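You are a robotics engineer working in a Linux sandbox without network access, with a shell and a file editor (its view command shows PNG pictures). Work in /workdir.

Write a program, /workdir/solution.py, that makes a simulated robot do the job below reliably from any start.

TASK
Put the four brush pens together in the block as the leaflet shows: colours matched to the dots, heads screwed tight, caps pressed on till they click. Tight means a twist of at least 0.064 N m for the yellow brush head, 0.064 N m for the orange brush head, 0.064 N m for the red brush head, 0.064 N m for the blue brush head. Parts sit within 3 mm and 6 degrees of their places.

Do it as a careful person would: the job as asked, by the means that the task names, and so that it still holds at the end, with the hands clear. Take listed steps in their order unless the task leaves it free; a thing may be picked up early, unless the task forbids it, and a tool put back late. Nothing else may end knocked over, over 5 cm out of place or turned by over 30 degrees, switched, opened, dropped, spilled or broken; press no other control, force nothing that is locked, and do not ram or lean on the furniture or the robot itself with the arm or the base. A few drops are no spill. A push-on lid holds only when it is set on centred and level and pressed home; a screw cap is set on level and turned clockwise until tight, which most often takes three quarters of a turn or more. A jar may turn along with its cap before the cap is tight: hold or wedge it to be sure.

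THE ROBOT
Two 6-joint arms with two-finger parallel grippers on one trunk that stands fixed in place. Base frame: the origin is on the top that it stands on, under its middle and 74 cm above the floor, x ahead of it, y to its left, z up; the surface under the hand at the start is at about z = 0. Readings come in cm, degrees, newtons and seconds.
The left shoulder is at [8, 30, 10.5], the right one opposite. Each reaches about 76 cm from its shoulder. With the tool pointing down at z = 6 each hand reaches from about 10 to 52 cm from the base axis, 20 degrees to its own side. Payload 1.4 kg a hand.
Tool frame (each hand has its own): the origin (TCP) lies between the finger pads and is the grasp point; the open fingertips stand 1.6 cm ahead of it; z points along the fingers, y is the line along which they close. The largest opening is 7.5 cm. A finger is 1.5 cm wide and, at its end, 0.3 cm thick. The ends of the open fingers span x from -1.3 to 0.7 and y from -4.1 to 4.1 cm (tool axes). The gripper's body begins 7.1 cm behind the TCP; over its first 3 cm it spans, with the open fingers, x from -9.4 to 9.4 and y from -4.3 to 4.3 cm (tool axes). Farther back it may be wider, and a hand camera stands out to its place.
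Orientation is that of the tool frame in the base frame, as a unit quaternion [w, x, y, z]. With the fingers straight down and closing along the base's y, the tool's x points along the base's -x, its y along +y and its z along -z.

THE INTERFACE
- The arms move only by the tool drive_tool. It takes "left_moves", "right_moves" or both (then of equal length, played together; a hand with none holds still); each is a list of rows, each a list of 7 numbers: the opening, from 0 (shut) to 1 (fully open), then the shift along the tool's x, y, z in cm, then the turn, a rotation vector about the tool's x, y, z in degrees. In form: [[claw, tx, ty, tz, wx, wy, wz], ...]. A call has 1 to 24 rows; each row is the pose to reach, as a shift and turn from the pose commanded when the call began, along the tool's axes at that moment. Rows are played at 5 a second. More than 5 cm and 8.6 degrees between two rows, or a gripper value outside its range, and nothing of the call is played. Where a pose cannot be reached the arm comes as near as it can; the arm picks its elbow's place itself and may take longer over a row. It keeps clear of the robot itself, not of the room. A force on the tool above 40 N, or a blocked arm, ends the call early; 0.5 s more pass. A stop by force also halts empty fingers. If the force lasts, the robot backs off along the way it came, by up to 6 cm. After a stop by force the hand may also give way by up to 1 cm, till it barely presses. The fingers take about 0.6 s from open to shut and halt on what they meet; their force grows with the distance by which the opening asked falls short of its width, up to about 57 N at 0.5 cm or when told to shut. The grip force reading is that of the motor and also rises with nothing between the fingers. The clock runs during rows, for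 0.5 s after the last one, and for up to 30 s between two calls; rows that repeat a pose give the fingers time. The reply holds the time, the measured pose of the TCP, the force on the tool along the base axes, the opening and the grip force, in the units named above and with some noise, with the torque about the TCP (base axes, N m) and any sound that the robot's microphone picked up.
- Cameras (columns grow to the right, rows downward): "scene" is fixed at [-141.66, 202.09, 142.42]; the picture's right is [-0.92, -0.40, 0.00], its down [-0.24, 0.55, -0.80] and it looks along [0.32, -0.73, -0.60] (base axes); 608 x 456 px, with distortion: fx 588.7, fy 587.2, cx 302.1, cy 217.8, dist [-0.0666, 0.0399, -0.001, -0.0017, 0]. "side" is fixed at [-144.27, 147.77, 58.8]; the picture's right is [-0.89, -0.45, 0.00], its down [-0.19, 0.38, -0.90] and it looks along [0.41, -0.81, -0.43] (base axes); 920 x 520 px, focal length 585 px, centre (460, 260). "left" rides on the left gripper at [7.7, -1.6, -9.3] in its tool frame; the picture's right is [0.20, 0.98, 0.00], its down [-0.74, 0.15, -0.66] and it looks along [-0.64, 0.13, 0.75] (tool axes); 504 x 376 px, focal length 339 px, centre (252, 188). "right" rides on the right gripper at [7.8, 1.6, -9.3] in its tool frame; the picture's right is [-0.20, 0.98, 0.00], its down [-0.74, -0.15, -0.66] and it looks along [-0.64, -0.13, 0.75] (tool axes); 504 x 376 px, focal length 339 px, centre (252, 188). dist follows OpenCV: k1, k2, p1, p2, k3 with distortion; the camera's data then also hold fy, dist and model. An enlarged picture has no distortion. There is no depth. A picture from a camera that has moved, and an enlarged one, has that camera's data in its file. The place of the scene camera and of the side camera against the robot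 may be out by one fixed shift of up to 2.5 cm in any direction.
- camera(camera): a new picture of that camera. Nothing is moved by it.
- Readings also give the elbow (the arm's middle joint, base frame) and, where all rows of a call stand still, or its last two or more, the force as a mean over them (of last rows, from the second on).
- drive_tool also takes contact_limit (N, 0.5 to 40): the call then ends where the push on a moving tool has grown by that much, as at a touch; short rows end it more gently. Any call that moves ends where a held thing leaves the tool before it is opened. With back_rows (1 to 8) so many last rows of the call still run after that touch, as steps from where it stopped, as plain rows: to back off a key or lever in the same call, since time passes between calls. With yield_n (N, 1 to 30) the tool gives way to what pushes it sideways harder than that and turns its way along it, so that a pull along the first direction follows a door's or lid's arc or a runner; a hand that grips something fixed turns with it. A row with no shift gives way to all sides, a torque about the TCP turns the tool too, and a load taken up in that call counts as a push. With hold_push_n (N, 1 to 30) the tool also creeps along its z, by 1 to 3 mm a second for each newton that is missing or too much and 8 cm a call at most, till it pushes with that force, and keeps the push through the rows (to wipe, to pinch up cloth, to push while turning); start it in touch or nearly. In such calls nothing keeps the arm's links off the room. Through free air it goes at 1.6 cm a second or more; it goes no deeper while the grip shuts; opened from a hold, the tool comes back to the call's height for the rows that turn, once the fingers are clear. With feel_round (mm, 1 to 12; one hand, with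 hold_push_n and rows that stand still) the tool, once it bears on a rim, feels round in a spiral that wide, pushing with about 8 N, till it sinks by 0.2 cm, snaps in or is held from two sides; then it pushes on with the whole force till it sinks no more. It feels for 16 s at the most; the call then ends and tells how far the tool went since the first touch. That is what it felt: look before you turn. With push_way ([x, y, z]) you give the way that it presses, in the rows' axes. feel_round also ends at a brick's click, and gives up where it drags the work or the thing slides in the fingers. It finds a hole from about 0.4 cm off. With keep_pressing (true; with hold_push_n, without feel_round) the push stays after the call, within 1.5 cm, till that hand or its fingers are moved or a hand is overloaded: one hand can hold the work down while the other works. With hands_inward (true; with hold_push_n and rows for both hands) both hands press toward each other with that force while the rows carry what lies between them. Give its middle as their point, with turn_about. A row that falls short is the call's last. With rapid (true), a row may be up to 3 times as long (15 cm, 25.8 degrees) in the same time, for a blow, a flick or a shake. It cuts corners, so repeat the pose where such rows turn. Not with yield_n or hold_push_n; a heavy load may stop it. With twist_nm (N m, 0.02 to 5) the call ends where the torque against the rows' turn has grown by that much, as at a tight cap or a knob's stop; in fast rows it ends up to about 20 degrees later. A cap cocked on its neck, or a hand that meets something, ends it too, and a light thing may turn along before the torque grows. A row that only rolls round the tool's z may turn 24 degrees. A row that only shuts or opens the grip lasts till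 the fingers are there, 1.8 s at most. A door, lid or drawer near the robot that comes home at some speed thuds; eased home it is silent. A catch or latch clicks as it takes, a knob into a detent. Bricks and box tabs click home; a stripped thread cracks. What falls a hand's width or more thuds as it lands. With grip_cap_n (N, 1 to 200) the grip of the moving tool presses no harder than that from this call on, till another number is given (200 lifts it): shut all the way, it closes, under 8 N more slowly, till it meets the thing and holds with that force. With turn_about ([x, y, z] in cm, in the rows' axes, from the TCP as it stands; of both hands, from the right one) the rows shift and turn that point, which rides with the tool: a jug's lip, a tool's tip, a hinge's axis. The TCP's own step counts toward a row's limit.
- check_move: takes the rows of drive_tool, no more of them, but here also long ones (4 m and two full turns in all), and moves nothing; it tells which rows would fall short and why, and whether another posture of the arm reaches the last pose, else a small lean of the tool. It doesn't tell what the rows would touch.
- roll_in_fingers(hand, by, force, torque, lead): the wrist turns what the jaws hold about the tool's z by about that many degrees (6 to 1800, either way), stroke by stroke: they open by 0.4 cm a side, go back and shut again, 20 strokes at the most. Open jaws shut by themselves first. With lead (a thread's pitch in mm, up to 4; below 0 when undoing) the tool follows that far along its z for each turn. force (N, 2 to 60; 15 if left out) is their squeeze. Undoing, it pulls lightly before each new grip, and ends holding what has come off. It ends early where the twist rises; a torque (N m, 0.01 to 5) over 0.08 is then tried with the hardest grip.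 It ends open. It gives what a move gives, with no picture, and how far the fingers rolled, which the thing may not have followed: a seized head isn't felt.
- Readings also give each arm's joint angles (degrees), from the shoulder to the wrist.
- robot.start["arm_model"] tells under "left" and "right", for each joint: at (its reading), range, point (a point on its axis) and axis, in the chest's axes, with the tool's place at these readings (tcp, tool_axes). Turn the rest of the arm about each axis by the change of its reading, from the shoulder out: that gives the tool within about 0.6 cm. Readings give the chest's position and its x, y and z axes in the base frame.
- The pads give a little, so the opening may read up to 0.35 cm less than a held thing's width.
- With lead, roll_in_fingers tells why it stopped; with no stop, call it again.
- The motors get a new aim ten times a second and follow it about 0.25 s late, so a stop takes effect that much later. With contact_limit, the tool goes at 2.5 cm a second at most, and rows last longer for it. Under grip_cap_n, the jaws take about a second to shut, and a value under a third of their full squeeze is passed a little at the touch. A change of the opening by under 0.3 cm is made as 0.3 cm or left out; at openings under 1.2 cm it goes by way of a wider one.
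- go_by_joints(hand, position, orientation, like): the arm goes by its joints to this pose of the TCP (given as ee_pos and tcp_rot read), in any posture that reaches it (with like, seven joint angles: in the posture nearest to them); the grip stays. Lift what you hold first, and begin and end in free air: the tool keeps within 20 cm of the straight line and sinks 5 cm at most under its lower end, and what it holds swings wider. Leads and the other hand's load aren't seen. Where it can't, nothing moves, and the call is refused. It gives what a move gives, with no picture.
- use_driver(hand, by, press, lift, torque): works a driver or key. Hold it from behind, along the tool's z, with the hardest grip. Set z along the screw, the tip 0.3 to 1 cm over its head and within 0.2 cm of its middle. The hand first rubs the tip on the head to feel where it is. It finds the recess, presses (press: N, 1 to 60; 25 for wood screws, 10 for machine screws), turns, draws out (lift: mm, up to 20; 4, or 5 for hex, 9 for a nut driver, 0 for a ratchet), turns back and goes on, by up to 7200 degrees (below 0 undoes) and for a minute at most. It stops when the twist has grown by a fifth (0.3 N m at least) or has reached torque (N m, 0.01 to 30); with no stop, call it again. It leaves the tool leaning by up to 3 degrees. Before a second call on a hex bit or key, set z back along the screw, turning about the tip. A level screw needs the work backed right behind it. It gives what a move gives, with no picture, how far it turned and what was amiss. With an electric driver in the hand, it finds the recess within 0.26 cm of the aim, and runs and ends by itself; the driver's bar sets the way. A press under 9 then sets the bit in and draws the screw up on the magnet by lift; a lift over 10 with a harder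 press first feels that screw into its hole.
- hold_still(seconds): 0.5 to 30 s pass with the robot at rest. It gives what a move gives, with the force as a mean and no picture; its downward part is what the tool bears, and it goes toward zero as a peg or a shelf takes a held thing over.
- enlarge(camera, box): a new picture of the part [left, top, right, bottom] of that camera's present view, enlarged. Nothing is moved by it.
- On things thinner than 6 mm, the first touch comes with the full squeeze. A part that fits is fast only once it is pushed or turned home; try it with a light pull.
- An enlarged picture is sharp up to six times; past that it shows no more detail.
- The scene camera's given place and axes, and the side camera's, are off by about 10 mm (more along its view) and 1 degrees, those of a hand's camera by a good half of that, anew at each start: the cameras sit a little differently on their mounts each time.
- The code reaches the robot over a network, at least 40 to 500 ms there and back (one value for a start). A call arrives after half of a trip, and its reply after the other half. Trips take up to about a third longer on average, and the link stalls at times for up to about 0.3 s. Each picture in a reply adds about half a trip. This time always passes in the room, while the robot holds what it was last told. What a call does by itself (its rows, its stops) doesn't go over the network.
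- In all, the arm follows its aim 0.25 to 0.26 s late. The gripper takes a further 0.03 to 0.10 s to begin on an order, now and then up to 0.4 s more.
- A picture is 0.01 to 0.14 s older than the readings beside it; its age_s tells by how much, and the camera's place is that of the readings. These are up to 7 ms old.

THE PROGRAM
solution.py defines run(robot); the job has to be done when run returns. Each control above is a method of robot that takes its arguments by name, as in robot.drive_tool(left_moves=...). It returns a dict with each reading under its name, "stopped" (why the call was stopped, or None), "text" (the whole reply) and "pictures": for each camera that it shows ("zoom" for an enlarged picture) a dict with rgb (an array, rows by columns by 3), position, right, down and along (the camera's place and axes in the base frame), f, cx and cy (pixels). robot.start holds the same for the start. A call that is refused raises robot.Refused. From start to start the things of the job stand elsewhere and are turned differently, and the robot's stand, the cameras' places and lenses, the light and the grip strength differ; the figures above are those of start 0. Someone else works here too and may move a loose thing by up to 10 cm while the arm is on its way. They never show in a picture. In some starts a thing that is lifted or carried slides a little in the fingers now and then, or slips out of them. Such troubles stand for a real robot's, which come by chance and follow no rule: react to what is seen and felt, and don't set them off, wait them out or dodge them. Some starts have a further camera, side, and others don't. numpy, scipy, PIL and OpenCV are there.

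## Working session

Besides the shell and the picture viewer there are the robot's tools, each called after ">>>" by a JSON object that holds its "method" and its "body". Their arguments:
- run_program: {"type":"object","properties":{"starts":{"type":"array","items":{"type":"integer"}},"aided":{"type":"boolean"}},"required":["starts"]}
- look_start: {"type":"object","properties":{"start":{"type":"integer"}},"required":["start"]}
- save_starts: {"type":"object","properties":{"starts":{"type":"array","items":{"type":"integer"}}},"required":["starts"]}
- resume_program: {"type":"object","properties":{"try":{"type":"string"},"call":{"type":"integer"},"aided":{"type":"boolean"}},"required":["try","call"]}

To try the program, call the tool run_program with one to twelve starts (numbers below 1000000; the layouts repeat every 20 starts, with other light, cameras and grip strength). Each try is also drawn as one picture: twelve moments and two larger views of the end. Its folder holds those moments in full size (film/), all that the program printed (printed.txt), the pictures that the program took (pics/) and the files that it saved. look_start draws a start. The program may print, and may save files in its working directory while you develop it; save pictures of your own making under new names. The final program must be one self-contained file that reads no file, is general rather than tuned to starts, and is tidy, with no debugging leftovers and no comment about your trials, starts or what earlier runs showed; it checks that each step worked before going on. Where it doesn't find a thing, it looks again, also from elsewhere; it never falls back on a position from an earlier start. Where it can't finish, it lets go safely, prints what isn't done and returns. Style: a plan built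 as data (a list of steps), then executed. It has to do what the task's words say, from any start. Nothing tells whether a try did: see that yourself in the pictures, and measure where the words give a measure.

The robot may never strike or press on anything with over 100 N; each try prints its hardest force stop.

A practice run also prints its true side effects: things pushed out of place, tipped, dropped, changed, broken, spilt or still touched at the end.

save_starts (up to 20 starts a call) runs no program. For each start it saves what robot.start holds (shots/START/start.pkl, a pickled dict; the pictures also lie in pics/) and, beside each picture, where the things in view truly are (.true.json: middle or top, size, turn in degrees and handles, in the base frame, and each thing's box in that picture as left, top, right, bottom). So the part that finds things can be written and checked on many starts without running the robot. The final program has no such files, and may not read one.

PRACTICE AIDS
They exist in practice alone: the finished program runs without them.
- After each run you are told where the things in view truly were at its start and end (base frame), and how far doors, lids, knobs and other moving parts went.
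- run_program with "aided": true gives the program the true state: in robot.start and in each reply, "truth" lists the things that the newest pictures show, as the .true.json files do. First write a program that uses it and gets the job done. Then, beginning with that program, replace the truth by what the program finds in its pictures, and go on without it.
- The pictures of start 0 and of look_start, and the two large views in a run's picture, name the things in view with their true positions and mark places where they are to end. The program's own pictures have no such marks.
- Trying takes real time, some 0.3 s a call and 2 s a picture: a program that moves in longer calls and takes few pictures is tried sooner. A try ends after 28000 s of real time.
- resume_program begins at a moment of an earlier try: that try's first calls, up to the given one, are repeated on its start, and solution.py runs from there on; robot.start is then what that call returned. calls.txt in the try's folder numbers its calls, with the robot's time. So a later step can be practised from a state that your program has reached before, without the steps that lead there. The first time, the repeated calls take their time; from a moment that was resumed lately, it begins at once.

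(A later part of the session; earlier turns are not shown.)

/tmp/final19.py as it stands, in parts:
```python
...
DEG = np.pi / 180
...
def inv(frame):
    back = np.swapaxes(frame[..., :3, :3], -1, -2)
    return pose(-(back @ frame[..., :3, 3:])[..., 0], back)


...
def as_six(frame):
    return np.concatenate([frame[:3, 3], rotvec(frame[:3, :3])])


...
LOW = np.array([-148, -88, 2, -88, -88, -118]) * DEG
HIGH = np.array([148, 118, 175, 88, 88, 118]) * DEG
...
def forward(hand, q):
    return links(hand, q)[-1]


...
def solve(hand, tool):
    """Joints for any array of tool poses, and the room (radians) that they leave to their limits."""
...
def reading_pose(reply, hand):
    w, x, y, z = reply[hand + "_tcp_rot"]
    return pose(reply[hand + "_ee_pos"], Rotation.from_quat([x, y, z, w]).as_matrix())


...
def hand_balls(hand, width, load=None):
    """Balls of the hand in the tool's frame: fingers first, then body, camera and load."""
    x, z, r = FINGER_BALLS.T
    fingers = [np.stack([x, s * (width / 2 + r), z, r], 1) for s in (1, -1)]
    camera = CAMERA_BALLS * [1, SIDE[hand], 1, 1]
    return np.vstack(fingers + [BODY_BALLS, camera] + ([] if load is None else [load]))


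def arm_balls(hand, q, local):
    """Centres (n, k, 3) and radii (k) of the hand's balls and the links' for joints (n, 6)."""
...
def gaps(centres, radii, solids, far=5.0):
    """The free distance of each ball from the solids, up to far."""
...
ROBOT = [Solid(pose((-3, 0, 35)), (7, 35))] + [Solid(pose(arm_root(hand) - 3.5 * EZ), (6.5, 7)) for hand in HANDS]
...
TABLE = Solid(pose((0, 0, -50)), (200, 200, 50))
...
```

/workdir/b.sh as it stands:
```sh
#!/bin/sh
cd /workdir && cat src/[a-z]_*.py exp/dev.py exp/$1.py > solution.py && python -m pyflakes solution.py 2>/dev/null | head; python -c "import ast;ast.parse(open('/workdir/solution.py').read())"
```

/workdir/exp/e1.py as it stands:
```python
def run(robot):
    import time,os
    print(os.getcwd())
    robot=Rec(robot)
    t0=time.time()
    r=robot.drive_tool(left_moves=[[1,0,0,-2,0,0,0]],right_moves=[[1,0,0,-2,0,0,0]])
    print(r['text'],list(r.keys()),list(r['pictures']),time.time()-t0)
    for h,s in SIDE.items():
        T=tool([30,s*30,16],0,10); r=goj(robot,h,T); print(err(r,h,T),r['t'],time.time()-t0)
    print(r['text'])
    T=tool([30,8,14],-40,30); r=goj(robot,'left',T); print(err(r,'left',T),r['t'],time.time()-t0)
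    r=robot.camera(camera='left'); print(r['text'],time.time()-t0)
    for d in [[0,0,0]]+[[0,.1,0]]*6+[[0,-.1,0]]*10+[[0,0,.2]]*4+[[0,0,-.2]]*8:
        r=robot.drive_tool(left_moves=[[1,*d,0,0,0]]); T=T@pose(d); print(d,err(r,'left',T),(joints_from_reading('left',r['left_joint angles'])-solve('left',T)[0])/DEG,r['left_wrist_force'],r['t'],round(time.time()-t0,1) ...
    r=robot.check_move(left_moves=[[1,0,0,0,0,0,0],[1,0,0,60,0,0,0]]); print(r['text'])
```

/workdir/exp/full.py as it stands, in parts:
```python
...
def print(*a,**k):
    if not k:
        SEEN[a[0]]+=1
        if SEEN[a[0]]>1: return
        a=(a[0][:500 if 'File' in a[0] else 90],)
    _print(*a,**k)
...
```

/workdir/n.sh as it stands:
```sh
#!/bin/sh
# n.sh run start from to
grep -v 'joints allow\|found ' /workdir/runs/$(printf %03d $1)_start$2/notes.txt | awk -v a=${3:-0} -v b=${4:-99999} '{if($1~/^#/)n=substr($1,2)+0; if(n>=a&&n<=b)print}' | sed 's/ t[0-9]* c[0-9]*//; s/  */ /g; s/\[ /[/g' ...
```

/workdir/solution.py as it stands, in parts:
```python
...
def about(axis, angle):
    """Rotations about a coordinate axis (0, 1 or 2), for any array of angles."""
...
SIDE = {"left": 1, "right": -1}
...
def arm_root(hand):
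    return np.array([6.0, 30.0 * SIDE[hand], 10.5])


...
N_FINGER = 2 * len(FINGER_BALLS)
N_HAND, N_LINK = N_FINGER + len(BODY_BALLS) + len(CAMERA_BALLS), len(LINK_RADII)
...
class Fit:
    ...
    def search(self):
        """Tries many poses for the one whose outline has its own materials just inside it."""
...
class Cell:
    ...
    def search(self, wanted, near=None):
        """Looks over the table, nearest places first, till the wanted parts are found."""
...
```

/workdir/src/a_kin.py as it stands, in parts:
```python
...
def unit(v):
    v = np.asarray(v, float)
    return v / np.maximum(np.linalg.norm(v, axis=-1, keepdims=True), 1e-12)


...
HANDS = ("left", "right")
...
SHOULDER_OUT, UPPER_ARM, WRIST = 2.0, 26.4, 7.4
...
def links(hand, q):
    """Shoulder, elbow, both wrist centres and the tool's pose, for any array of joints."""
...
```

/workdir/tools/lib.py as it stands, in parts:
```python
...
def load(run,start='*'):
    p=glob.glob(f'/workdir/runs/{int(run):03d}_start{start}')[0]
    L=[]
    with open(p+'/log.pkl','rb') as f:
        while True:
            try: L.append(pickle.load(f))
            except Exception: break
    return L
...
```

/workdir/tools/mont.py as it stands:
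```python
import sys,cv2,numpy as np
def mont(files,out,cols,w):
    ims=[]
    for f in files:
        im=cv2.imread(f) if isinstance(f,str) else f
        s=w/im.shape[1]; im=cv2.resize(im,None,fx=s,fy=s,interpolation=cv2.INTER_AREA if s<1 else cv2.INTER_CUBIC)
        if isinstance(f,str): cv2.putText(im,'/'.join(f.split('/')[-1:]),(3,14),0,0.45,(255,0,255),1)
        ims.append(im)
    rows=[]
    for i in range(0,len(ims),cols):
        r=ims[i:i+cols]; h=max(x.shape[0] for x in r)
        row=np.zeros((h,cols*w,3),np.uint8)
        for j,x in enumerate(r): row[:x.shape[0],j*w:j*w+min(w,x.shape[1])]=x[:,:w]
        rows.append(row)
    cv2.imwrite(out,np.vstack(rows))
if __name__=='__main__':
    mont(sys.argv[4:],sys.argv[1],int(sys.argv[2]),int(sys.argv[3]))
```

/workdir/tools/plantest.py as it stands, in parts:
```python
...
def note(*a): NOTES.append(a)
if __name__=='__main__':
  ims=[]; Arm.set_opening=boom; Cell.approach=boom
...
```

View /tmp/m.png

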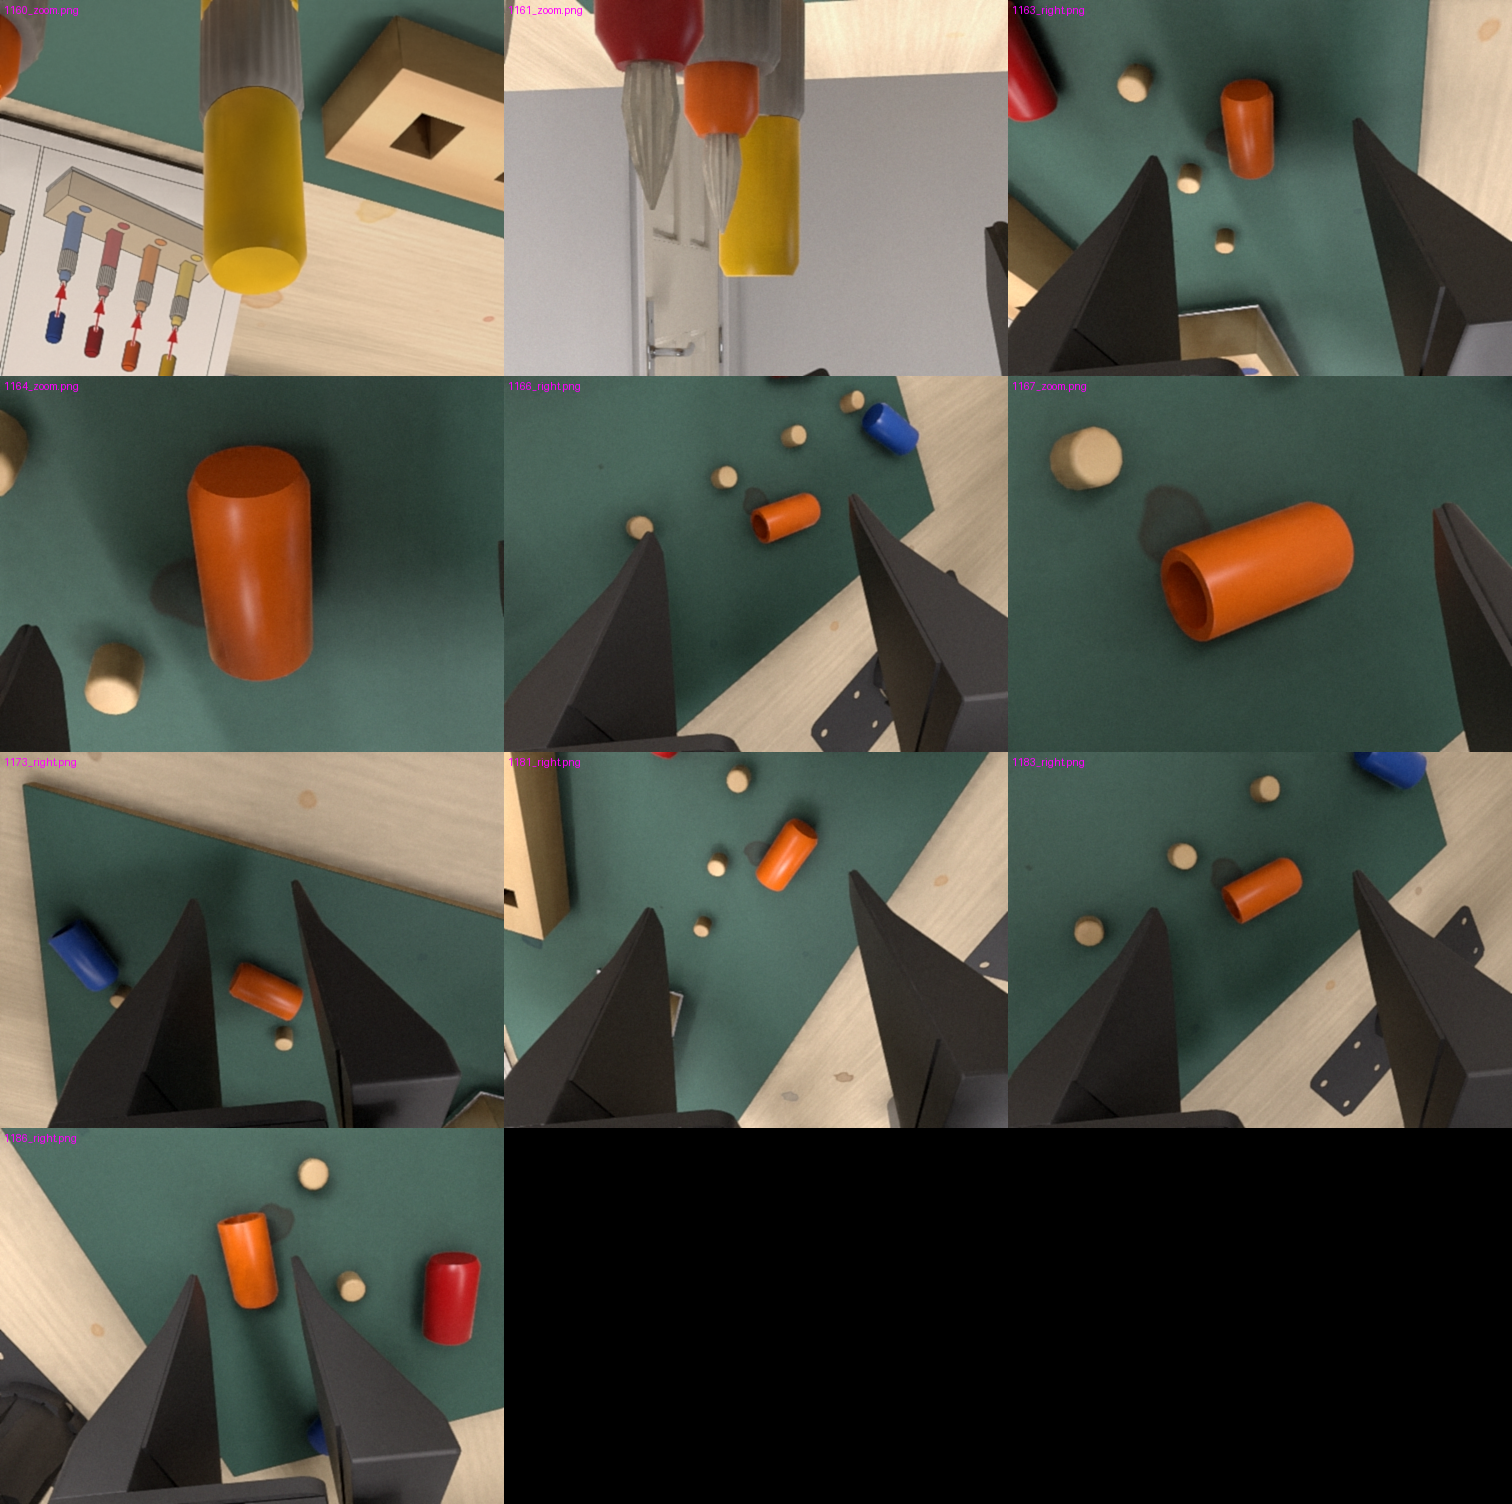

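```bash
cd /workdir && grep -h "TEXT" runs/01[5-8]_start*/notes.txt | sed 's/^#[0-9]* t[0-9]* c[0-9]* //; s/[-0-9.]\+/N/g' | cut -c1-210 | sort | uniq -c | sort -rn | head -30; echo; grep -l "robot's body" runs/0*_start*/notes.txt; grep -h "robot's body" runs/01[4-8]_start*/notes.txt | cut -c1-330 | head -20
```

```text
    177 TEXT drive_tool hardest press of base, trunk or arm so far: N N stops so far: N
     73 TEXT drive_tool heard: snap
     10 TEXT go_by_joints hardest press of base, trunk or arm so far: N N stops so far: N
     10 TEXT drive_tool stopped in row N (left hand): the held thing left the tool; the commanded pose is now the measured one
      6 TEXT drive_tool the right forearm leant on something, up to N N hardest press of base, trunk or arm so far: N N stops so far: N
      6 TEXT drive_tool the right forearm leant on something, up to N N
      5 TEXT drive_tool stopped in row N (right hand): the held thing left the tool; the commanded pose is now the measured one
      4 TEXT drive_tool right hand out of reach, approached as far as the arm can: row N (row N: the arm would meet the robot's body; short by N cm and N degrees)
      4 TEXT drive_tool left hand out of reach, approached as far as the arm can: row N (row N: the arm would meet the robot's body; short by N cm and N degrees)
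      4 TEXT drive_tool heard: thud
      3 TEXT go_by_joints the right forearm leant on something, up to N N hardest press of base, trunk or arm so far: N N stops so far: N
      3 TEXT drive_tool heard: thud stopped in row N (right hand): the held thing left the tool; the commanded pose is now the measured one
      3 TEXT drive_tool heard: snap hardest press of base, trunk or arm so far: N N stops so far: N
      2 TEXT go_by_joints stops so far: N
      2 TEXT drive_tool the right forearm leant on something, up to N N hardest press of base, trunk or arm so far: N N stops so far: N stopped in row N (right hand): the arm was blocked; the commanded pose is now the 
      2 TEXT drive_tool the right forearm leant on something, up to N N hardest press of base, trunk or arm so far: N N stops so far: N stopped in row N (right hand): the arm was blocked (forearm on something outside);
      2 TEXT drive_tool stops so far: N
      1 TEXT go_by_joints the right forearm leant on something, up to N N
      1 TEXT drive_tool the right forearm leant on something, up to N N stops so far: N stopped in row N (right hand): the arm was blocked (forearm on something outside); the commanded pose is now the measured one
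      1 TEXT drive_tool left hand out of reach, approached as far as the arm can: row N (row N: joint N at its end (N is at the shoulder); short by N cm and N degrees)
      1 TEXT drive_tool heard: thud, thud, thud, thud
      1 TEXT drive_tool heard: thud, thud, thud

runs/017_start39/notes.txt
runs/018_start51/notes.txt
#900 t1550 c98 TEXT drive_tool left hand out of reach, approached as far as the arm can: row 21 (row 21: the arm would meet the robot's body; short by 0.5 cm and 1.0 degrees)
#1047 t1841 c106 TEXT drive_tool left hand out of reach, approached as far as the arm can: row 9 (row 9: the arm would meet the robot's body; short by 0.3 cm and 4.0 degrees)
#1049 t1843 c106 TEXT drive_tool left hand out of reach, approached as far as the arm can: row 1 (row 1: the arm would meet the robot's body; short by 0.2 cm and 4.0 degrees)
#1159 t1926 c108 TEXT drive_tool left hand out of reach, approached as far as the arm can: row 16 (row 16: the arm would meet the robot's body; short by 1.1 cm and 8.0 degrees)
#1242 t2056 c116 TEXT drive_tool right hand out of reach, approached as far as the arm can: row 9 (row 9: the arm would meet the robot's body; short by 0.3 cm and 2.0 degrees)
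#1246 t2060 c116 TEXT drive_tool right hand out of reach, approached as far as the arm can: row 2 (row 2: the arm would meet the robot's body; short by 0.7 cm and 0.0 degrees)
#1255 t2073 c117 TEXT drive_tool right hand out of reach, approached as far as the arm can: row 14 (row 14: the arm would meet the robot's body; short by 0.4 cm and 2.0 degrees)
#1259 t2077 c117 TEXT drive_tool right hand out of reach, approached as far as the arm can: row 1 (row 1: the arm would meet the robot's body; short by 0.7 cm and 0.0 degrees)
```

```bash
cd /workdir && cat tools/lib.py | head -60; cat tools/audit.py | head -60; grep -l check_move exp/*.py; cat src/l_plan.py
```

```text
import sys,pickle,glob,os,json
sys.path.insert(0,'/workdir/tools')
from mont import mont
exec(open('/workdir/src/a_kin.py').read())
exec(open('/workdir/exp/common.py').read())
def load(run,start='*'):
    p=glob.glob(f'/workdir/runs/{int(run):03d}_start{start}')[0]
    L=[]
    with open(p+'/log.pkl','rb') as f:
        while True:
            try: L.append(pickle.load(f))
            except Exception: break
    return L
def rgb_of(p):
    if 'rgb' not in p: p['rgb']=cv2.imdecode(p['png'],1)
    return p['rgb']
for _f in sorted(glob.glob('/workdir/src/[b-z]_*.py')): exec(compile(open(_f).read(),_f,'exec'))
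_refine=Fit.refine
def _r(s,*a): s.views=s.outlines(s.spacing) if DRAW else []; _refine(s,*a)
Fit.refine=_r; DRAW=True
def draw(shot,fits=(),scale=1,lines=()):
    im=cv2.resize((np.clip(shot.rgb,0,1)[:,:,::-1]**.8*255).astype(np.uint8),None,fx=scale,fy=scale,interpolation=cv2.INTER_CUBIC)
    def dot(p,c): cv2.circle(im,tuple(int(round(((x+.5)*scale-.5)*8)) for x in p),6,c,-1,cv2.LINE_AA,3)
    for f in fits:
        i=0
        for s,l,_ in getattr(f,'views',[]):
            if s is shot:
                for p,v in zip(l.pixels,np.concatenate(f.votes)[i:]): dot(p,(0,255,0) if v>.15 else (255,0,255))
            i+=len(l)
    for l in lines:
        for p in l.pixels: dot(p,(255,255,0))
    return im
def shape_normal(f,model,G,keys,extra=False):
    """normal equations for shape params with the fit's pose marginalised"""
    P0=model(G); A=[]
    if not hasattr(shape_normal,'c') or shape_normal.c[0]!=(dict(G),keys):
        D=[]
        for k in keys:
            P1=model({**G,k:G[k]+1e-5})
            D.append([(b.corners-a.corners)/1e-5 for a,b in zip(P0,P1)])
        shape_normal.c=((dict(G),keys),[np.array(x) for x in zip(*D)])
    D=shape_normal.c[1]; Jp=[];Js=[]
    for s,l,fl in f.views:
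        ac=np.einsum('ni,nij->nj',l.normals,fl); X=np.c_[apply(inv(f.frame),l.points),np.ones(len(l))]
        d=np.zeros((len(l),len(keys),3))
        for i in set(l.piece):
            m=np.flatnonzero(l.piece==i); C=P0[i].corners; pc=np.linalg.norm(X[m,None,:3]-C,axis=2); cc=np.linalg.norm(C[:,None]-C,axis=2)
            a,b=np.divmod((pc[:,:,None]+pc[:,None]-cc).reshape(len(m),-1).argmin(1),len(C)); t=(pc[np.arange(len(m)),a]/(cc[a,b]+1e-9))[:,None]
            d[m]=(D[i][:,a]*(1-t)+D[i][:,b]*t).transpose(1,0,2)@f.frame[:3,:3].T
        J=np.einsum('nkb,nb->nk',d,ac[:,:3])
        if extra:
            u=(l.pixels-s.centre); rad=(u*l.normals).sum(1)
            J=np.c_[J,rad/100,rad*(u**2).sum(1)/s.f**2/100,np.ones(len(l))*(l.material==5),np.ones(len(l))*(l.material==9)]
        Js.append(J); Jp.append(ac@f.spread)
    Js=np.vstack(Js);Jp=np.vstack(Jp); w=f.votes/(f.votes+.25)
    App=Jp.T@(w[:,None]*Jp)+np.eye(Jp.shape[1]); Aps=Jp.T@(w[:,None]*Js); K=np.linalg.solve(App,Aps).T
    return Js.T@(w[:,None]*Js)-K@Aps, Js.T@(w*f.miss)-K@(Jp.T@(w*f.miss)-f.error)
def gain_of(rgbs):
    m=np.median([x for x in map(mat_colour,rgbs) if x is not None],0); g=MAT_TINT/m; return g/g.mean()
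NAMES={'barrel':'pen barrel','cartridge':'ink cartridge','head':'brush head','cap':'brush cap'}
import sys,glob,re,collections
for d in sorted(glob.glob('/workdir/runs/%03d_start*'%int(sys.argv[1]))):
    T=open(d+'/notes.txt').read().split('\n'); o=[]; heard=collections.Counter(); cur=None; pk=collections.Counter(); tw=[]
    for l in T:
        w=l.split()
        if ' STEP ' in l: cur=w[4][0]+w[5][:3]
        if ' reached ' in l: pk[cur]+=1
        if ' stroke ' in l:
            tw.append(w[5])
            if w[6]=='3': o.append('%s:%s(%s|max free %s)'%(cur[0],w[4],' '.join(tw[-3:]),max(map(float,tw[:-4] or [9])))); tw=[]
        m=re.search(r'heard[^;]*',l)
        if m: heard[(cur or '')[1:]+':'+re.sub(r'[\d.]+','',m[0])[:50]]+=1
    print(d[-8:],' '.join(o)); print('   ',''.join(str(v)+(' ' if i%4==3 else '') for i,v in enumerate(pk.values())),dict(heard),sum('MOVED' in l for l in T),sum('poor look' in l for l in T),T[-2])
exp/e1.py


# ------------------------------------------------------------------- the plan

Step = collections.namedtuple("Step", "kind colour fasten")
PLAN = ([Step("barrel", colour, press_home) for colour in COLOURS[::-1]]
        + [Step("cartridge", colour, press_home) for colour in COLOURS]
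        + [Step("head", colour, screw_tight) for colour in COLOURS[::-1]]
        + [Step("cap", colour, press_till_click) for colour in COLOURS])


def recover(cell):
    """Takes both hands into free air; a part that is already in its pen stays there."""
    for arm in cell.arms.values():
        if arm.load is not None and cell.bench.on_pen(arm.load):
            let_go(cell, arm, SIDE_ROOM[0][0])
        elif cell.clearance(arm, arm.aim[None], alone=True)[0] < 1.0:
            cell.back_out(arm)


def attempt(cell, action, tries, part=None):
    """Does something, recovering and beginning again when it goes wrong. True if it worked."""
    for count in range(tries + 1):
        try:
            if count:
                recover(cell)
            if count < tries:
                action()
                return True
        except Exception as trouble:  # whatever it is, the hands still have to be freed
            note("TROUBLE", trouble)
            print(f"Setback: {trouble}")
            if part is not None:
                part.troubles += 1
    return False


def get_ready(cell):
    """Finds the bench, calibrates both arms on it and looks for all parts."""
    if cell.bench.frame is None:
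        for arm in cell.arms.values():
            arm.glide(shifted(arm.tool @ pose(axes=about(1, -10 * DEG)), 3.5 * EZ), speed=6.0, rest=0)
            cell.retire(arm)
        cell.find_bench()
    for arm in sorted(cell.arms.values(), key=lambda arm: -len(arm.model.views)):
        cell.survey(arm)


def clear_early(cell, part):
    """Moves a loose part to a free spot if the pens are going to bar the way to it."""
    bench = cell.bench
    pens = [Solid(bench.block @ pose((*hole, 8.3)), (1.1, 8.3)) for hole in HOLES]
    if part.frame is None or part.held or min(pen.distance(part.middle) for pen in pens) > 10:
        return
    if Station(cell, part, part.frame, more_solids=pens).best < 1.5 * CRAMPED:
        arm, transfer = take(cell, part, pens)
        lay_down(cell, arm, *transfer.place)


def free_hands(cell):
    for arm in cell.arms.values():
        if arm.load is not None:
            put_aside(cell, arm)


def carry_out(cell, step):
    """Mounts and fastens a step's part, unless that is done or its pen is not ready for it."""
    part = cell.bench.parts[step.kind, step.colour]

    def fit():
        mount(cell, part)
        part.result = step.fasten(cell, part)

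    if not part.result and all(lower.result for lower in cell.bench.pen(part)):
        note("STEP", part, save_state(cell))
        attempt(cell, fit, 7, part)
        attempt(cell, lambda: free_hands(cell), 3)


def report(parts):
    for kind in KINDS:
        results = [f"{part.colour} {part.result or 'not done'}" for part in parts if part.kind == kind]
        print(f"{kind.capitalize()}s: {', '.join(results)}")
    left = [part.name for part in parts if not part.result]
    print("Not done: " + ", ".join(left) if left else "All four pens are put together.")


def run(robot):
    cell = Cell(robot)
    parts = list(cell.bench.parts.values())
    if attempt(cell, lambda: get_ready(cell), 2):
        attempt(cell, lambda: cell.search(parts), 1)
        for part in parts:
            note("found", part)
            attempt(cell, lambda: clear_early(cell, part), 1)
            attempt(cell, lambda: free_hands(cell), 3)
        for _, stage in itertools.groupby(PLAN, key=lambda step: step.kind):
            for step in 2 * list(stage):  # what fails gets a second turn after the rest of its stage
                carry_out(cell, step)
    for arm in cell.arms.values():
        attempt(cell, lambda: cell.retire(arm), 2)
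    report(parts)
```

```bash
cd /workdir && grep -c "leant on\|hardest press" runs/01[5-8]_start*/notes.txt | grep -v ":0"; echo; grep -c "stops so far" runs/01[5-8]_start*/notes.txt | grep -v ":0"; grep -h "leant on" runs/01[5-8]_start*/notes.txt | cut -c1-250 | head; echo; ./n.sh 18 51 1235 1275; grep -n check_move -B5 -A10 exp/e1.py | head -60
```

```text
runs/016_start0/notes.txt:208
runs/016_start7/notes.txt:3

runs/016_start0/notes.txt:208
#1354 t2322 c149 TEXT drive_tool the right forearm leant on something, up to 17 N
#1355 t2323 c149 TEXT go_by_joints the right forearm leant on something, up to 17 N
#1356 t2324 c149 TEXT drive_tool the right forearm leant on something, up to 15 N
#1358 t2328 c149 TEXT drive_tool the right forearm leant on something, up to 15 N
#1407 t2419 c158 TEXT drive_tool the right forearm leant on something, up to 42 N stops so far: 1 stopped in row 6 (right hand): the arm was blocked (forearm on something outside); the commanded pose is now the measured one
#1413 t2428 c158 TEXT drive_tool the right forearm leant on something, up to 34 N hardest press of base, trunk or arm so far: 31 N stops so far: 1
#1417 t2434 c160 TEXT drive_tool the right forearm leant on something, up to 20 N hardest press of base, trunk or arm so far: 31 N stops so far: 2 stopped in row 2 (right hand): the arm was blocked (forearm on something outside); the commanded pose i
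#1418 t2434 c160 TEXT go_by_joints the right forearm leant on something, up to 7 N hardest press of base, trunk or arm so far: 31 N stops so far: 2
#1419 t2436 c160 TEXT drive_tool the right forearm leant on something, up to 18 N hardest press of base, trunk or arm so far: 31 N stops so far: 3 stopped in row 5 (right hand): the arm was blocked; the commanded pose is now the measured one
#1421 t2440 c160 TEXT drive_tool the right forearm leant on something, up to 7 N hardest press of base, trunk or arm so far: 31 N stops so far: 3

#1240 inspect try blue cap 0.91 125
#1240 ends blue cap 1 0.57 159 None
#1240 ends blue cap 1 0.38 137 0.02
#1240 ends blue cap -1 0.62 183 None
#1240 ends blue cap -1 0.50 182 None
#1240 sureness -3.83
#1240 inspect blue cap err[0.06 -0.05 0.13] tilt90 dir1.00 0.91 125
#1240 plan blue cap 0.98 [('right', 0.92)]
#1242 TEXT drive_tool right hand out of reach, approached as far as the arm can: row 9 (row 9: the arm would meet the robot's body; short by 0.3 cm and 2.0 degrees)
#1246 TEXT drive_tool right hand out of reach, approached as far as the arm can: row 2 (row 2: the arm would meet the robot's body; short by 0.7 cm and 0.0 degrees)
#1246 TROUBLE the fingers met something on their way to the blue cap
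#1254 inspect try blue cap 0.97 142
#1254 ends blue cap 1 0.57 212 None
#1254 ends blue cap 1 0.43 138 0.28
#1254 ends blue cap -1 0.51 187 None
#1254 ends blue cap -1 0.29 105 None
#1254 sureness 8.16
#1254 inspect blue cap err[-0. -0.06 0.03] tilt90 dir1.00 0.97 142
#1254 plan blue cap 0.95 [('right', 0.84)]
#1255 TEXT drive_tool right hand out of reach, approached as far as the arm can: row 14 (row 14: the arm would meet the robot's body; short by 0.4 cm and 2.0 degrees)
#1259 TEXT drive_tool right hand out of reach, approached as far as the arm can: row 1 (row 1: the arm would meet the robot's body; short by 0.7 cm and 0.0 degrees)
#1259 TROUBLE the fingers met something on their way to the blue cap
#1265 inspect try blue cap 1.00 146
#1265 sureness 8.16
#1265 inspect blue cap err[0. -0.05 0.03] tilt90 dir1.00 1.00 146
#1265 plan blue cap 0.94 [('right', 0.84)]
#1272 grip blue cap 1.95 [-0.03 -0.26 0.06] [0.02 -0.05 0.03] 75.00
10-    print(r['text'])
11-    T=tool([30,8,14],-40,30); r=goj(robot,'left',T); print(err(r,'left',T),r['t'],time.time()-t0)
12-    r=robot.camera(camera='left'); print(r['text'],time.time()-t0)
13-    for d in [[0,0,0]]+[[0,.1,0]]*6+[[0,-.1,0]]*10+[[0,0,.2]]*4+[[0,0,-.2]]*8:
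14-        r=robot.drive_tool(left_moves=[[1,*d,0,0,0]]); T=T@pose(d); print(d,err(r,'left',T),(joints_from_reading('left',r['left_joint angles'])-solve('left',T)[0])/DEG,r['left_wrist_force'],r['t'],round(time.time()-t0,1))
15:    r=robot.check_move(left_moves=[[1,0,0,0,0,0,0],[1,0,0,60,0,0,0]]); print(r['text'])
```

```bash
cd /workdir && mkdir -p /tmp/src19 && cp src/* /tmp/src19/ && cp /tmp/final19.py /workdir/final19.bak && cat > exp/e10.py <<'E'

def run(robot):
    rng=np.random.default_rng(1); out=[]
    for hand,count in (('right',700),('left',250)):
        start=reading_pose(robot.start,hand); q0=solve(hand,start)[0]
        local=hand_balls(hand,7.5)
        def gap(q):
            c,r=arm_balls(hand,q,local); return gaps(c,r,ROBOT,12.0).min(1),gaps(c,r,[TABLE]).min(1)
        Q=rng.uniform(LOW+5*DEG,HIGH-5*DEG,(400000,6)); Q[:,0]=rng.uniform(-100,100,len(Q))*DEG
        T=forward(hand,Q); Q=Q[(T[:,2,2]<0.2)&(T[:,2,3]>0.5)&(T[:,2,3]<22)&(Q[:,2]>35*DEG)&(T[:,0,3]>0)]
        Q=Q[np.abs(solve(hand,forward(hand,Q))[0]-Q).max(1)<0.01]
        g,t=gap(Q); Q=Q[(g<1.5)&(g>-3)&(t>0)]
        print(hand,len(Q))
        for i,q in enumerate(Q[:count]):
            line=np.linspace(q0,q,200); g=gap(line)[0]; k=int(np.argmax(g<7))
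            qs=line[np.r_[np.linspace(0,k,5)[1:-1],np.linspace(k,199,21)].astype(int)]
            rows=[[1.0,*map(float,as_six(inv(start)@T)/np.repeat([1,DEG],3))] for T in forward(hand,qs)]
            try: text=robot.check_move(**{hand+'_moves':rows})['text']
            except robot.Refused as e: text='REFUSED '+str(e)
            out.append((hand,qs,text))
            if i<4: print(text[:500])
    pickle.dump(out,open('guard.pkl','wb'))
E
./b.sh e10
```

```text
(no output)
```

>>> {"method": "run_program", "body": {"starts": [2], "aided": true}}

```text
start 2: the program ran to its end; ended at 225 s after 950 calls; force stops 0; side effects: none; picture: runs/020_start2/film.png
truly, at the start (base frame, cm): yellow pen barrel middle [44.6, 30.0, 5.6], turned -95.0 degrees; yellow ink cartridge middle [40.2, -25.4, 5.9], turned -95.0 degrees; orange pen barrel middle [43.8, 19.6, 5.6], turned -95.0 degrees; orange ink cartridge middle [39.4, -35.8, 5.9], turned -95.0 degrees; red pen barrel middle [45.0, 35.2, 5.6], turned -95.0 degrees; red ink cartridge middle [40.6, -20.2, 5.9], turned -95.0 degrees; blue pen barrel middle [44.2, 24.8, 5.6], turned -95.0 degrees; blue ink cartridge middle [39.8, -30.6, 5.9], turned -95.0 degrees; yellow brush head middle [38.2, 31.2, 1.9], turned 130.0 degrees; yellow brush cap middle [27.8, -29.6, 2.8], turned -95.0 degrees; orange brush head middle [26.0, 41.9, 1.9], turned 97.0 degrees; orange brush cap middle [24.4, -26.4, 1.9], turned -17.0 degrees; red brush head middle [25.6, -9.4, 1.9], turned 33.0 degrees; red brush cap middle [31.4, -31.9, 1.9], turned 161.0 degrees; blue brush head middle [39.7, 38.1, 1.9], turned -38.0 degrees; blue brush cap middle [24.4, -36.6, 1.9], turned 124.0 degrees
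truly, at the end (base frame, cm): yellow pen barrel middle [44.6, 30.0, 5.6], turned -95.0 degrees; yellow ink cartridge middle [40.2, -25.4, 5.9], turned -95.0 degrees; orange pen barrel middle [43.8, 19.6, 5.6], turned -95.0 degrees; orange ink cartridge middle [39.4, -35.8, 5.9], turned -95.0 degrees; red pen barrel middle [45.0, 35.2, 5.6], turned -95.0 degrees; red ink cartridge middle [40.6, -20.2, 5.9], turned -95.0 degrees; blue pen barrel middle [44.2, 24.8, 5.6], turned -95.0 degrees; blue ink cartridge middle [39.8, -30.6, 5.9], turned -95.0 degrees; yellow brush head middle [38.2, 31.2, 1.9], turned 130.0 degrees; yellow brush cap middle [27.8, -29.6, 2.8], turned -95.0 degrees; orange brush head middle [26.0, 41.9, 1.9], turned 97.0 degrees; orange brush cap middle [24.4, -26.4, 1.9], turned -17.0 degrees; red brush head middle [25.6, -9.4, 1.9], turned 33.0 degrees; red brush cap middle [31.4, -31.9, 1.9], turned 161.0 degrees; blue brush head middle [39.7, 38.1, 1.9], turned -38.0 degrees; blue brush cap middle [24.4, -36.6, 1.9], turned 124.0 degrees
right 5544
every row is in reach
every row is in reach
every row is in reach
right hand would fall short: row 19, 20, 21, 22, 23, 24 (row 19: the arm would meet the robot's body; short by 1.0 cm and 4.0 degrees; no clear posture reaches the last pose from here; it does with the tool turned by [-13.0, -5.0, -5.0] degrees about the base axes)
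left 5549
left hand would fall short: row 23, 24 (row 23: the arm would meet the robot's body; short by 0.3 cm and 0.0 degrees; no clear posture reaches the last pose from here)
left hand would fall short: row 12, 13, 14, 15, 16, 17, 18, 19, 20, 21, 22, 23, 24 (row 12: the arm would meet the robot's body; short by 0.5 cm and 1.0 degrees; no clear posture reaches the last pose from here; it does with the tool turned by [-12.0, 9.0, 0.0] degrees about the base axes)
every row is in reach
every row is in reach
```

```bash
cd /workdir && cp final19.bak solution.py && cat > tools/guard.py <<'E'
from lib import *
import re,collections
G=pickle.load(open('/workdir/runs/020_start2/guard.pkl','rb'))
print(collections.Counter(re.sub(r'[-\d.]+(, )?','',t)[:90] for _,_,t in G).most_common(8))
bad=[];ok=[];edge=[]
for h,qs,t in G:
    if t.startswith('every'): ok+=[(h,q) for q in qs[3:]]; continue
    m=re.search(r"\(row (\d+): the arm would meet the robot's body",t)
    if m:
        k=int(m[1])-1; bad.append((h,qs[k])); ok+=[(h,q) for q in qs[3:max(k-1,0)]]
print(len(bad),len(ok))
def info(L):
    out=[]
    for h,q in L:
        c,r=arm_balls(h,q[None],hand_balls(h,7.5)); g=np.array([gaps(c,r,[s],20.)[0] for s in ROBOT]); s,i=np.unravel_index(g.argmin(),g.shape)
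        p=about(2,-q[0])@(c[0,i]-arm_root(h))
        out.append((g.min(),s,i,*p,r[i],*(q/DEG),SIDE[h]))
    return np.array(out)
if __name__=='__main__':
    B=info(bad); np.set_printoptions(precision=1,suppress=True,linewidth=200)
    print(N_FINGER,N_HAND); print(np.percentile(B[:,0],[0,10,50,75,90,97,100]))
    print(B[np.argsort(-B[:,0])[:45]])
E
cd tools && python3 guard.py
```

```text
[('every row is in reach', 527), ("right hand would fall short: row  (row : the arm would meet the robot's body; short by  cm", 249), ("left hand would fall short: row  (row : the arm would meet the robot's body; short by  cm ", 92), ('right hand would fall short: row  (row : the arm would meet the other arm; short by  cm an', 39), ('right hand would fall short: row  (row : joint  at its end ( is at the shoulder); short by', 20), ('left hand would fall short: row  (row : the arm would meet the other arm; short by  cm and', 16), ('left hand would fall short: row  (row : joint  at its end ( is at the shoulder); short by ', 5), ("right hand would fall short: row  (row : the arm can't take that pose from this posture; s", 2)]
341 16096
56 77
[-3.7 -1.8 -0.5  0.8  2.3  3.6  4.4]
[[  4.4   1.   52.   10.9   5.2   3.4   1.1 -60.1 -18.1 133.5  79.6  53.8   9.2   1. ]
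 [  4.4   2.   72.    2.7  -1.8   9.7   1.8  49.7 -20.  131.9  79.8 -49.8 -10.5  -1. ]
 [  4.3   2.   48.   10.    4.4   6.5   1.   -5.9 -45.8 131.5  80.2  45.8  21.7  -1. ]
 [  4.2   2.   72.    9.3  -0.1   8.8   1.8  65.3   7.2 125.5  76.7   7.   11.3  -1. ]
 [  4.1   2.   44.   11.2  -1.8   3.    0.8  42.  -34.9 131.4  76.3  14.1   9.6  -1. ]
 [  3.9   1.   72.   -0.8  -0.9   9.2   1.8 -37.5 -45.  131.9  74.5  -8.3  -7.6   1. ]
 [  3.8   2.   20.   10.5  -4.4  -1.6   1.   -3.2   9.6 132.3  79.9 -42.9  -3.3  -1. ]
 [  3.8   2.    0.   10.2  -2.   -4.3   0.2 -81.8   5.3 123.9  78.4   0.3  58.8  -1. ]
 [  3.7   1.    0.   10.4   0.3  -7.4   0.2 -72.8  22.6 121.1  77.6  -8.2  12.    1. ]
 [  3.7   1.   52.   11.    2.8   3.9   1.1 -53.5 -22.4 131.6  80.5  41.8  10.6   1. ]
 [  3.6   1.   52.   10.8   3.1   3.5   1.1 -41.5 -20.7 132.4  78.5  41.5   3.8   1. ]
 [  3.4   2.   72.    4.1  -0.9   8.7   1.8 -11.4 -15.9 131.6  75.9  24.1  23.9  -1. ]
 [  3.2   2.   72.    6.2  -1.2   8.5   1.8  52.5   1.7 132.5  78.2 -39.5  -7.   -1. ]
 [  3.2   2.   72.    4.7   1.    8.5   1.8 -16.6 -12.1 132.8  72.3   4.4   5.5  -1. ]
 [  3.2   2.    0.    9.1  -3.8  -6.    0.2 -45.    4.1 129.6  74.4 -21.9   8.6  -1. ]
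 [  3.1   2.   24.    9.9  -4.1   4.4   1.1  64.9 -25.3 133.3  79.5 -46.6  -2.9  -1. ]
 [  3.    1.   72.    3.2   1.4   8.3   1.8 -26.8 -21.3 133.4  73.8  40.    6.1   1. ]
 [  3.    1.   72.    3.2   0.7   8.3   1.8 -31.8 -20.8 133.6  72.7  27.2   1.9   1. ]
 [  3.    2.   72.    4.7   1.3   8.3   1.8 -48.5  -7.6 132.   80.6  52.6  33.   -1. ]
 [  3.    2.   52.    9.6   4.7   1.5   1.1  53.8 -12.7 138.5  67.9  21.4 -60.1  -1. ]
 [  2.9   2.   72.    4.9   0.7   8.2   1.8 -62.3  -7.6 130.9  82.2  52.   36.8  -1. ]
 [  2.7   1.   44.    9.6  -2.6   3.6   0.8 -35.2 -37.9 131.8  75.8   5.7  -7.3   1. ]
 [  2.7   2.    0.    9.4  -0.6  -4.6   0.2 -74.8 -11.4 131.1  77.3  12.2  86.1  -1. ]
 [  2.7   1.   70.   12.4   0.8  -0.6   3.2  88.3  -7.  162.8  39.6 -76.1  81.    1. ]
 [  2.6   2.   52.    9.6  -3.6   3.7   1.1  24.8 -35.3 137.4  72.7   6.1  -2.1  -1. ]
 [  2.6   2.   52.    8.6   5.5   2.4   1.1 -69.6 -25.3 139.7  80.3  56.5  15.8  -1. ]
 [  2.5   2.   72.    5.1   0.3   7.8   1.8 -21.7  -9.7 133.   72.3 -18.5  -2.   -1. ]
 [  2.5   2.   16.    9.1  -1.8   5.3   0.8 -36.3 -49.6 130.8  77.9 -26.7  -2.9  -1. ]
 [  2.5   2.   72.    2.9   0.9   7.8   1.8 -50.4 -27.7 132.5  73.6  43.9  27.5  -1. ]
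 [  2.5   2.   72.    1.    1.7   7.8   1.8 -36.1 -40.1 134.8  68.9   5.2   2.6  -1. ]
 [  2.4   2.   24.    8.8  -4.6   4.6   1.1  46.  -28.8 135.   79.3 -48.3   0.6  -1. ]
 [  2.4   1.   72.   10.7   0.1  -3.8   1.8  83.   -8.6 140.4  46.7 -54.9 -48.2   1. ]
 [  2.4   2.   16.    9.2   3.    3.5   0.8  27.2 -35.8 131.6  77.5  -3.7   7.5  -1. ]
 [  2.4   2.   72.    2.9   1.8   7.7   1.8  31.  -28.2 134.7  67.8  28.4  12.7  -1. ]
 [  2.3   2.   72.   10.   -3.5  -5.7   1.8  84.4 -34.8 159.6  12.2 -59.   -5.6  -1. ]
 [  2.2   2.   72.    3.5   2.7   7.5   1.8  25.3 -27.7 132.   74.9  64.8  35.8  -1. ]
 [  2.1   1.   72.    8.5  -0.8   6.8   1.8 -10.9  16.6 130.9  78.7 -41.  -26.1   1. ]
 [  2.1   2.   27.    6.8  -6.9  -4.8   1.1 -16.9   5.5 150.2  69.7 -65.4  50.8  -1. ]
 [  2.    2.   72.    5.1   1.3   7.3   1.8 -58.  -13.8 133.5  68.2  24.6  13.5  -1. ]
 [  2.    2.   30.    6.8   5.4  -4.7   0.2 -43.8   9.3 131.8  81.4  33.2  11.8  -1. ]
 [  2.    2.   28.    8.6  -0.6  -6.7   0.2 -15.6  -4.  133.3  76.6  14.8  19.9  -1. ]
 [  2.    2.   72.   -1.6  -3.9   7.3   1.8  71.2 -49.6 139.3  69.5 -52.7   1.9  -1. ]
 [  1.9   0.   72.   18.9  14.    5.3   1.8  54.8  -0.8 131.1  74.5   9.2 -79.2  -1. ]
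 [  1.8   2.   72.    3.5   1.8   7.1   1.8 -10.3 -33.7 129.4  80.9  65.6  49.1  -1. ]
 [  1.8   2.   20.    8.7   2.7   4.4   1.  -18.1 -40.2 134.   74.4  -3.8  15.6  -1. ]]
```

```bash
cd /workdir/tools && cat > guard2.py <<'E'
from guard import *
np.set_printoptions(precision=1,suppress=True,linewidth=200)
def feats(L):
    out=[]
    for h in HANDS:
        Q=np.array([q for k,q in L if k==h]); c,r=arm_balls(h,Q,hand_balls(h,7.5))
        g=gaps(c,r,ROBOT,20.); sh,el=links(h,Q)[:2]
        c,r=c[:,:N_HAND+1],r[:N_HAND+1]
        u=unit(el-sh)[:,None]; d=c-sh[:,None]; t=(d*u).sum(-1).clip(0,UPPER_ARM); s=np.linalg.norm(d-t[...,None]*u,axis=-1)-r
        i=s.argmin(1); n=np.arange(len(Q))
        out.append(np.c_[g.min(1),g.argmin(1),s.min(1),i,t[n,i],Q/DEG])
    return np.vstack(out)
B,K=feats(bad),feats(ok)
print(B[np.argsort(-B[:,0])[:40]])
print('ok self gap',np.percentile(K[:,2],[0,.1,.5,1,2,5,10]))
for lo in np.arange(2,9,.5):
    print(lo,((B[:,0]>1)&(B[:,2]>=lo)&(B[:,2]<lo+.5)).sum(),((K[:,0]>1)&(K[:,2]>=lo)&(K[:,2]<lo+.5)).sum())
R=B[B[:,2]>5.5]; print(R[np.argsort(-R[:,0])[:25]])
E
python3 guard2.py
```

```text
[('every row is in reach', 527), ("right hand would fall short: row  (row : the arm would meet the robot's body; short by  cm", 249), ("left hand would fall short: row  (row : the arm would meet the robot's body; short by  cm ", 92), ('right hand would fall short: row  (row : the arm would meet the other arm; short by  cm an', 39), ('right hand would fall short: row  (row : joint  at its end ( is at the shoulder); short by', 20), ('left hand would fall short: row  (row : the arm would meet the other arm; short by  cm and', 16), ('left hand would fall short: row  (row : joint  at its end ( is at the shoulder); short by ', 5), ("right hand would fall short: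 row  (row : the arm can't take that pose from this posture; s", 2)]
341 16096
[[  4.4  52.    2.6  72.    9.  -60.1 -18.1 133.5  79.6  53.8   9.2]
 [  4.4  72.    2.6  72.    8.8  49.7 -20.  131.9  79.8 -49.8 -10.5]
 [  4.3  48.    2.8  72.    9.7  -5.9 -45.8 131.5  80.2  45.8  21.7]
 [  4.2  72.    4.3  72.    9.7  65.3   7.2 125.5  76.7   7.   11.3]
 [  4.1  44.    2.8  72.    9.1  42.  -34.9 131.4  76.3  14.1   9.6]
 [  3.9  72.    2.8  72.    8.5 -37.5 -45.  131.9  74.5  -8.3  -7.6]
 [  3.8  20.    2.7  72.    9.8  -3.2   9.6 132.3  79.9 -42.9  -3.3]
 [  3.8   0.    9.3   5.    0.  -81.8   5.3 123.9  78.4   0.3  58.8]
 [  3.7   0.    8.   72.   10.9 -72.8  22.6 121.1  77.6  -8.2  12. ]
 [  3.7  52.    2.2  72.    8.9 -53.5 -22.4 131.6  80.5  41.8  10.6]
 [  3.6  52.    2.7  72.    9.3 -41.5 -20.7 132.4  78.5  41.5   3.8]
 [  3.4  72.    2.7  72.    7.8 -11.4 -15.9 131.6  75.9  24.1  23.9]
 [  3.2  72.    2.3  72.    8.6  52.5   1.7 132.5  78.2 -39.5  -7. ]
 [  3.2  72.    2.8  72.    7.7 -16.6 -12.1 132.8  72.3   4.4   5.5]
 [  3.2   0.    4.1  72.    9.1 -45.    4.1 129.6  74.4 -21.9   8.6]
 [  3.1  24.    2.9  72.    9.8  64.9 -25.3 133.3  79.5 -46.6  -2.9]
 [  3.   72.    2.5  72.    7.4 -26.8 -21.3 133.4  73.8  40.    6.1]
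 [  3.   72.    2.4  72.    7.3 -31.8 -20.8 133.6  72.7  27.2   1.9]
 [  3.   72.    2.2  72.    7.9 -48.5  -7.6 132.   80.6  52.6  33. ]
 [  3.   52.    7.9  52.    0.   53.8 -12.7 138.5  67.9  21.4 -60.1]
 [  2.9  72.    2.2  72.    7.7 -62.3  -7.6 130.9  82.2  52.   36.8]
 [  2.7  44.    2.6  72.    8.9 -35.2 -37.9 131.8  75.8   5.7  -7.3]
 [  2.7   0.    7.5  16.    0.  -74.8 -11.4 131.1  77.3  12.2  86.1]
 [  2.7  70.    7.2  70.    0.   88.3  -7.  162.8  39.6 -76.1  81. ]
 [  2.6  52.    2.5  72.    7.7  24.8 -35.3 137.4  72.7   6.1  -2.1]
 [  2.6  52.    2.9  72.   10.6 -69.6 -25.3 139.7  80.3  56.5  15.8]
 [  2.5  72.    2.6  72.    7.2 -21.7  -9.7 133.   72.3 -18.5  -2. ]
 [  2.5  16.    2.7  72.    9.1 -36.3 -49.6 130.8  77.9 -26.7  -2.9]
 [  2.5  72.    2.7  72.    6.5 -50.4 -27.7 132.5  73.6  43.9  27.5]
 [  2.5  72.    2.8  72.    6.6 -36.1 -40.1 134.8  68.9   5.2   2.6]
 [  2.4  24.    3.1  72.   10.3  46.  -28.8 135.   79.3 -48.3   0.6]
 [  2.4  72.    7.7  72.    0.   83.   -8.6 140.4  46.7 -54.9 -48.2]
 [  2.4  16.    2.5  72.    9.4  27.2 -35.8 131.6  77.5  -3.7   7.5]
 [  2.4  72.    3.   72.    6.3  31.  -28.2 134.7  67.8  28.4  12.7]
 [  2.3  72.    8.6  72.    0.   84.4 -34.8 159.6  12.2 -59.   -5.6]
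 [  2.2  72.    3.7  72.    5.9  25.3 -27.7 132.   74.9  64.8  35.8]
 [  2.1  72.    2.6  72.    8.4 -10.9  16.6 130.9  78.7 -41.  -26.1]
 [  2.1  27.    8.4  26.    0.  -16.9   5.5 150.2  69.7 -65.4  50.8]
 [  2.   72.    3.1  72.    6.4 -58.  -13.8 133.5  68.2  24.6  13.5]
 [  2.   30.    3.1  72.   11.  -43.8   9.3 131.8  81.4  33.2  11.8]]
ok self gap [3.  3.4 3.9 4.2 4.6 5.2 5.9]
2.0 7 0
2.5 26 1
3.0 8 26
3.5 7 67
4.0 4 97
4.5 0 150
5.0 0 190
5.5 2 286
6.0 4 448
6.5 1 654
7.0 2 741
7.5 5 775
8.0 1 774
8.5 2 772
[[  3.8   0.    9.3   5.    0.  -81.8   5.3 123.9  78.4   0.3  58.8]
 [  3.7   0.    8.   72.   10.9 -72.8  22.6 121.1  77.6  -8.2  12. ]
 [  3.   52.    7.9  52.    0.   53.8 -12.7 138.5  67.9  21.4 -60.1]
 [  2.7   0.    7.5  16.    0.  -74.8 -11.4 131.1  77.3  12.2  86.1]
 [  2.7  70.    7.2  70.    0.   88.3  -7.  162.8  39.6 -76.1  81. ]
 [  2.4  72.    7.7  72.    0.   83.   -8.6 140.4  46.7 -54.9 -48.2]
 [  2.3  72.    8.6  72.    0.   84.4 -34.8 159.6  12.2 -59.   -5.6]
 [  2.1  27.    8.4  26.    0.  -16.9   5.5 150.2  69.7 -65.4  50.8]
 [  1.9  72.    9.   50.    0.   54.8  -0.8 131.1  74.5   9.2 -79.2]
 [  1.8  24.    6.3  72.    9.  -33.8  -0.5 146.8  65.1 -49.5  26.4]
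 [  1.7  24.    6.2  24.    0.   64.4 -26.4 143.8  62.7   7.5  78.7]
 [  1.7  72.    7.2  72.    0.   68.7 -34.6 154.9  19.   19.3  12.6]
 [  1.6  24.    6.7  24.    0.   53.  -29.8 138.5  68.4  22.9  69.1]
 [  1.6  84.    7.6  69.    0.   92.5 -56.3 162.2  37.7 -26.4  94.8]
 [  1.4  81.   27.1  77.   26.4  84.2  28.8 118.4 -34.9 -13.5  44.9]
 [  1.4  53.    6.3  53.    0.  -83.4 -31.6 150.5  57.6  17.2 -75.5]
 [  1.4  27.    5.7  72.   13.5  -8.7  13.7 149.1  81.1 -62.3  20.4]
 [  1.4  80.   28.1  70.   20.7 -84.3  23.1 114.1 -14.   13.5   6.2]
 [  1.3  69.    6.1  65.    0.   74.  -68.9 160.7  45.8   3.1 -49.8]
 [  1.2  24.    5.9  24.    0.  -60.    2.3 139.3  80.8  45.2 108.9]
 [  1.2  29.   24.8  70.   26.4  71.3  50.5  56.9  60.4  60.8  46.1]
 [  1.1  43.   18.   70.    2.4 -63.8 -22.  156.  -30.2 -62.7 -65.4]
 [  1.    1.   25.7  77.   26.4  73.8  32.2 119.5 -47.   42.6  65.4]
 [  1.   72.    8.2  72.    0.   85.6 -11.  159.3   5.4 -73.9   4.5]
 [  0.9   1.   14.4  70.    0.   62.4 -27.8 159.7  -9.4  61.9  81.2]]
```

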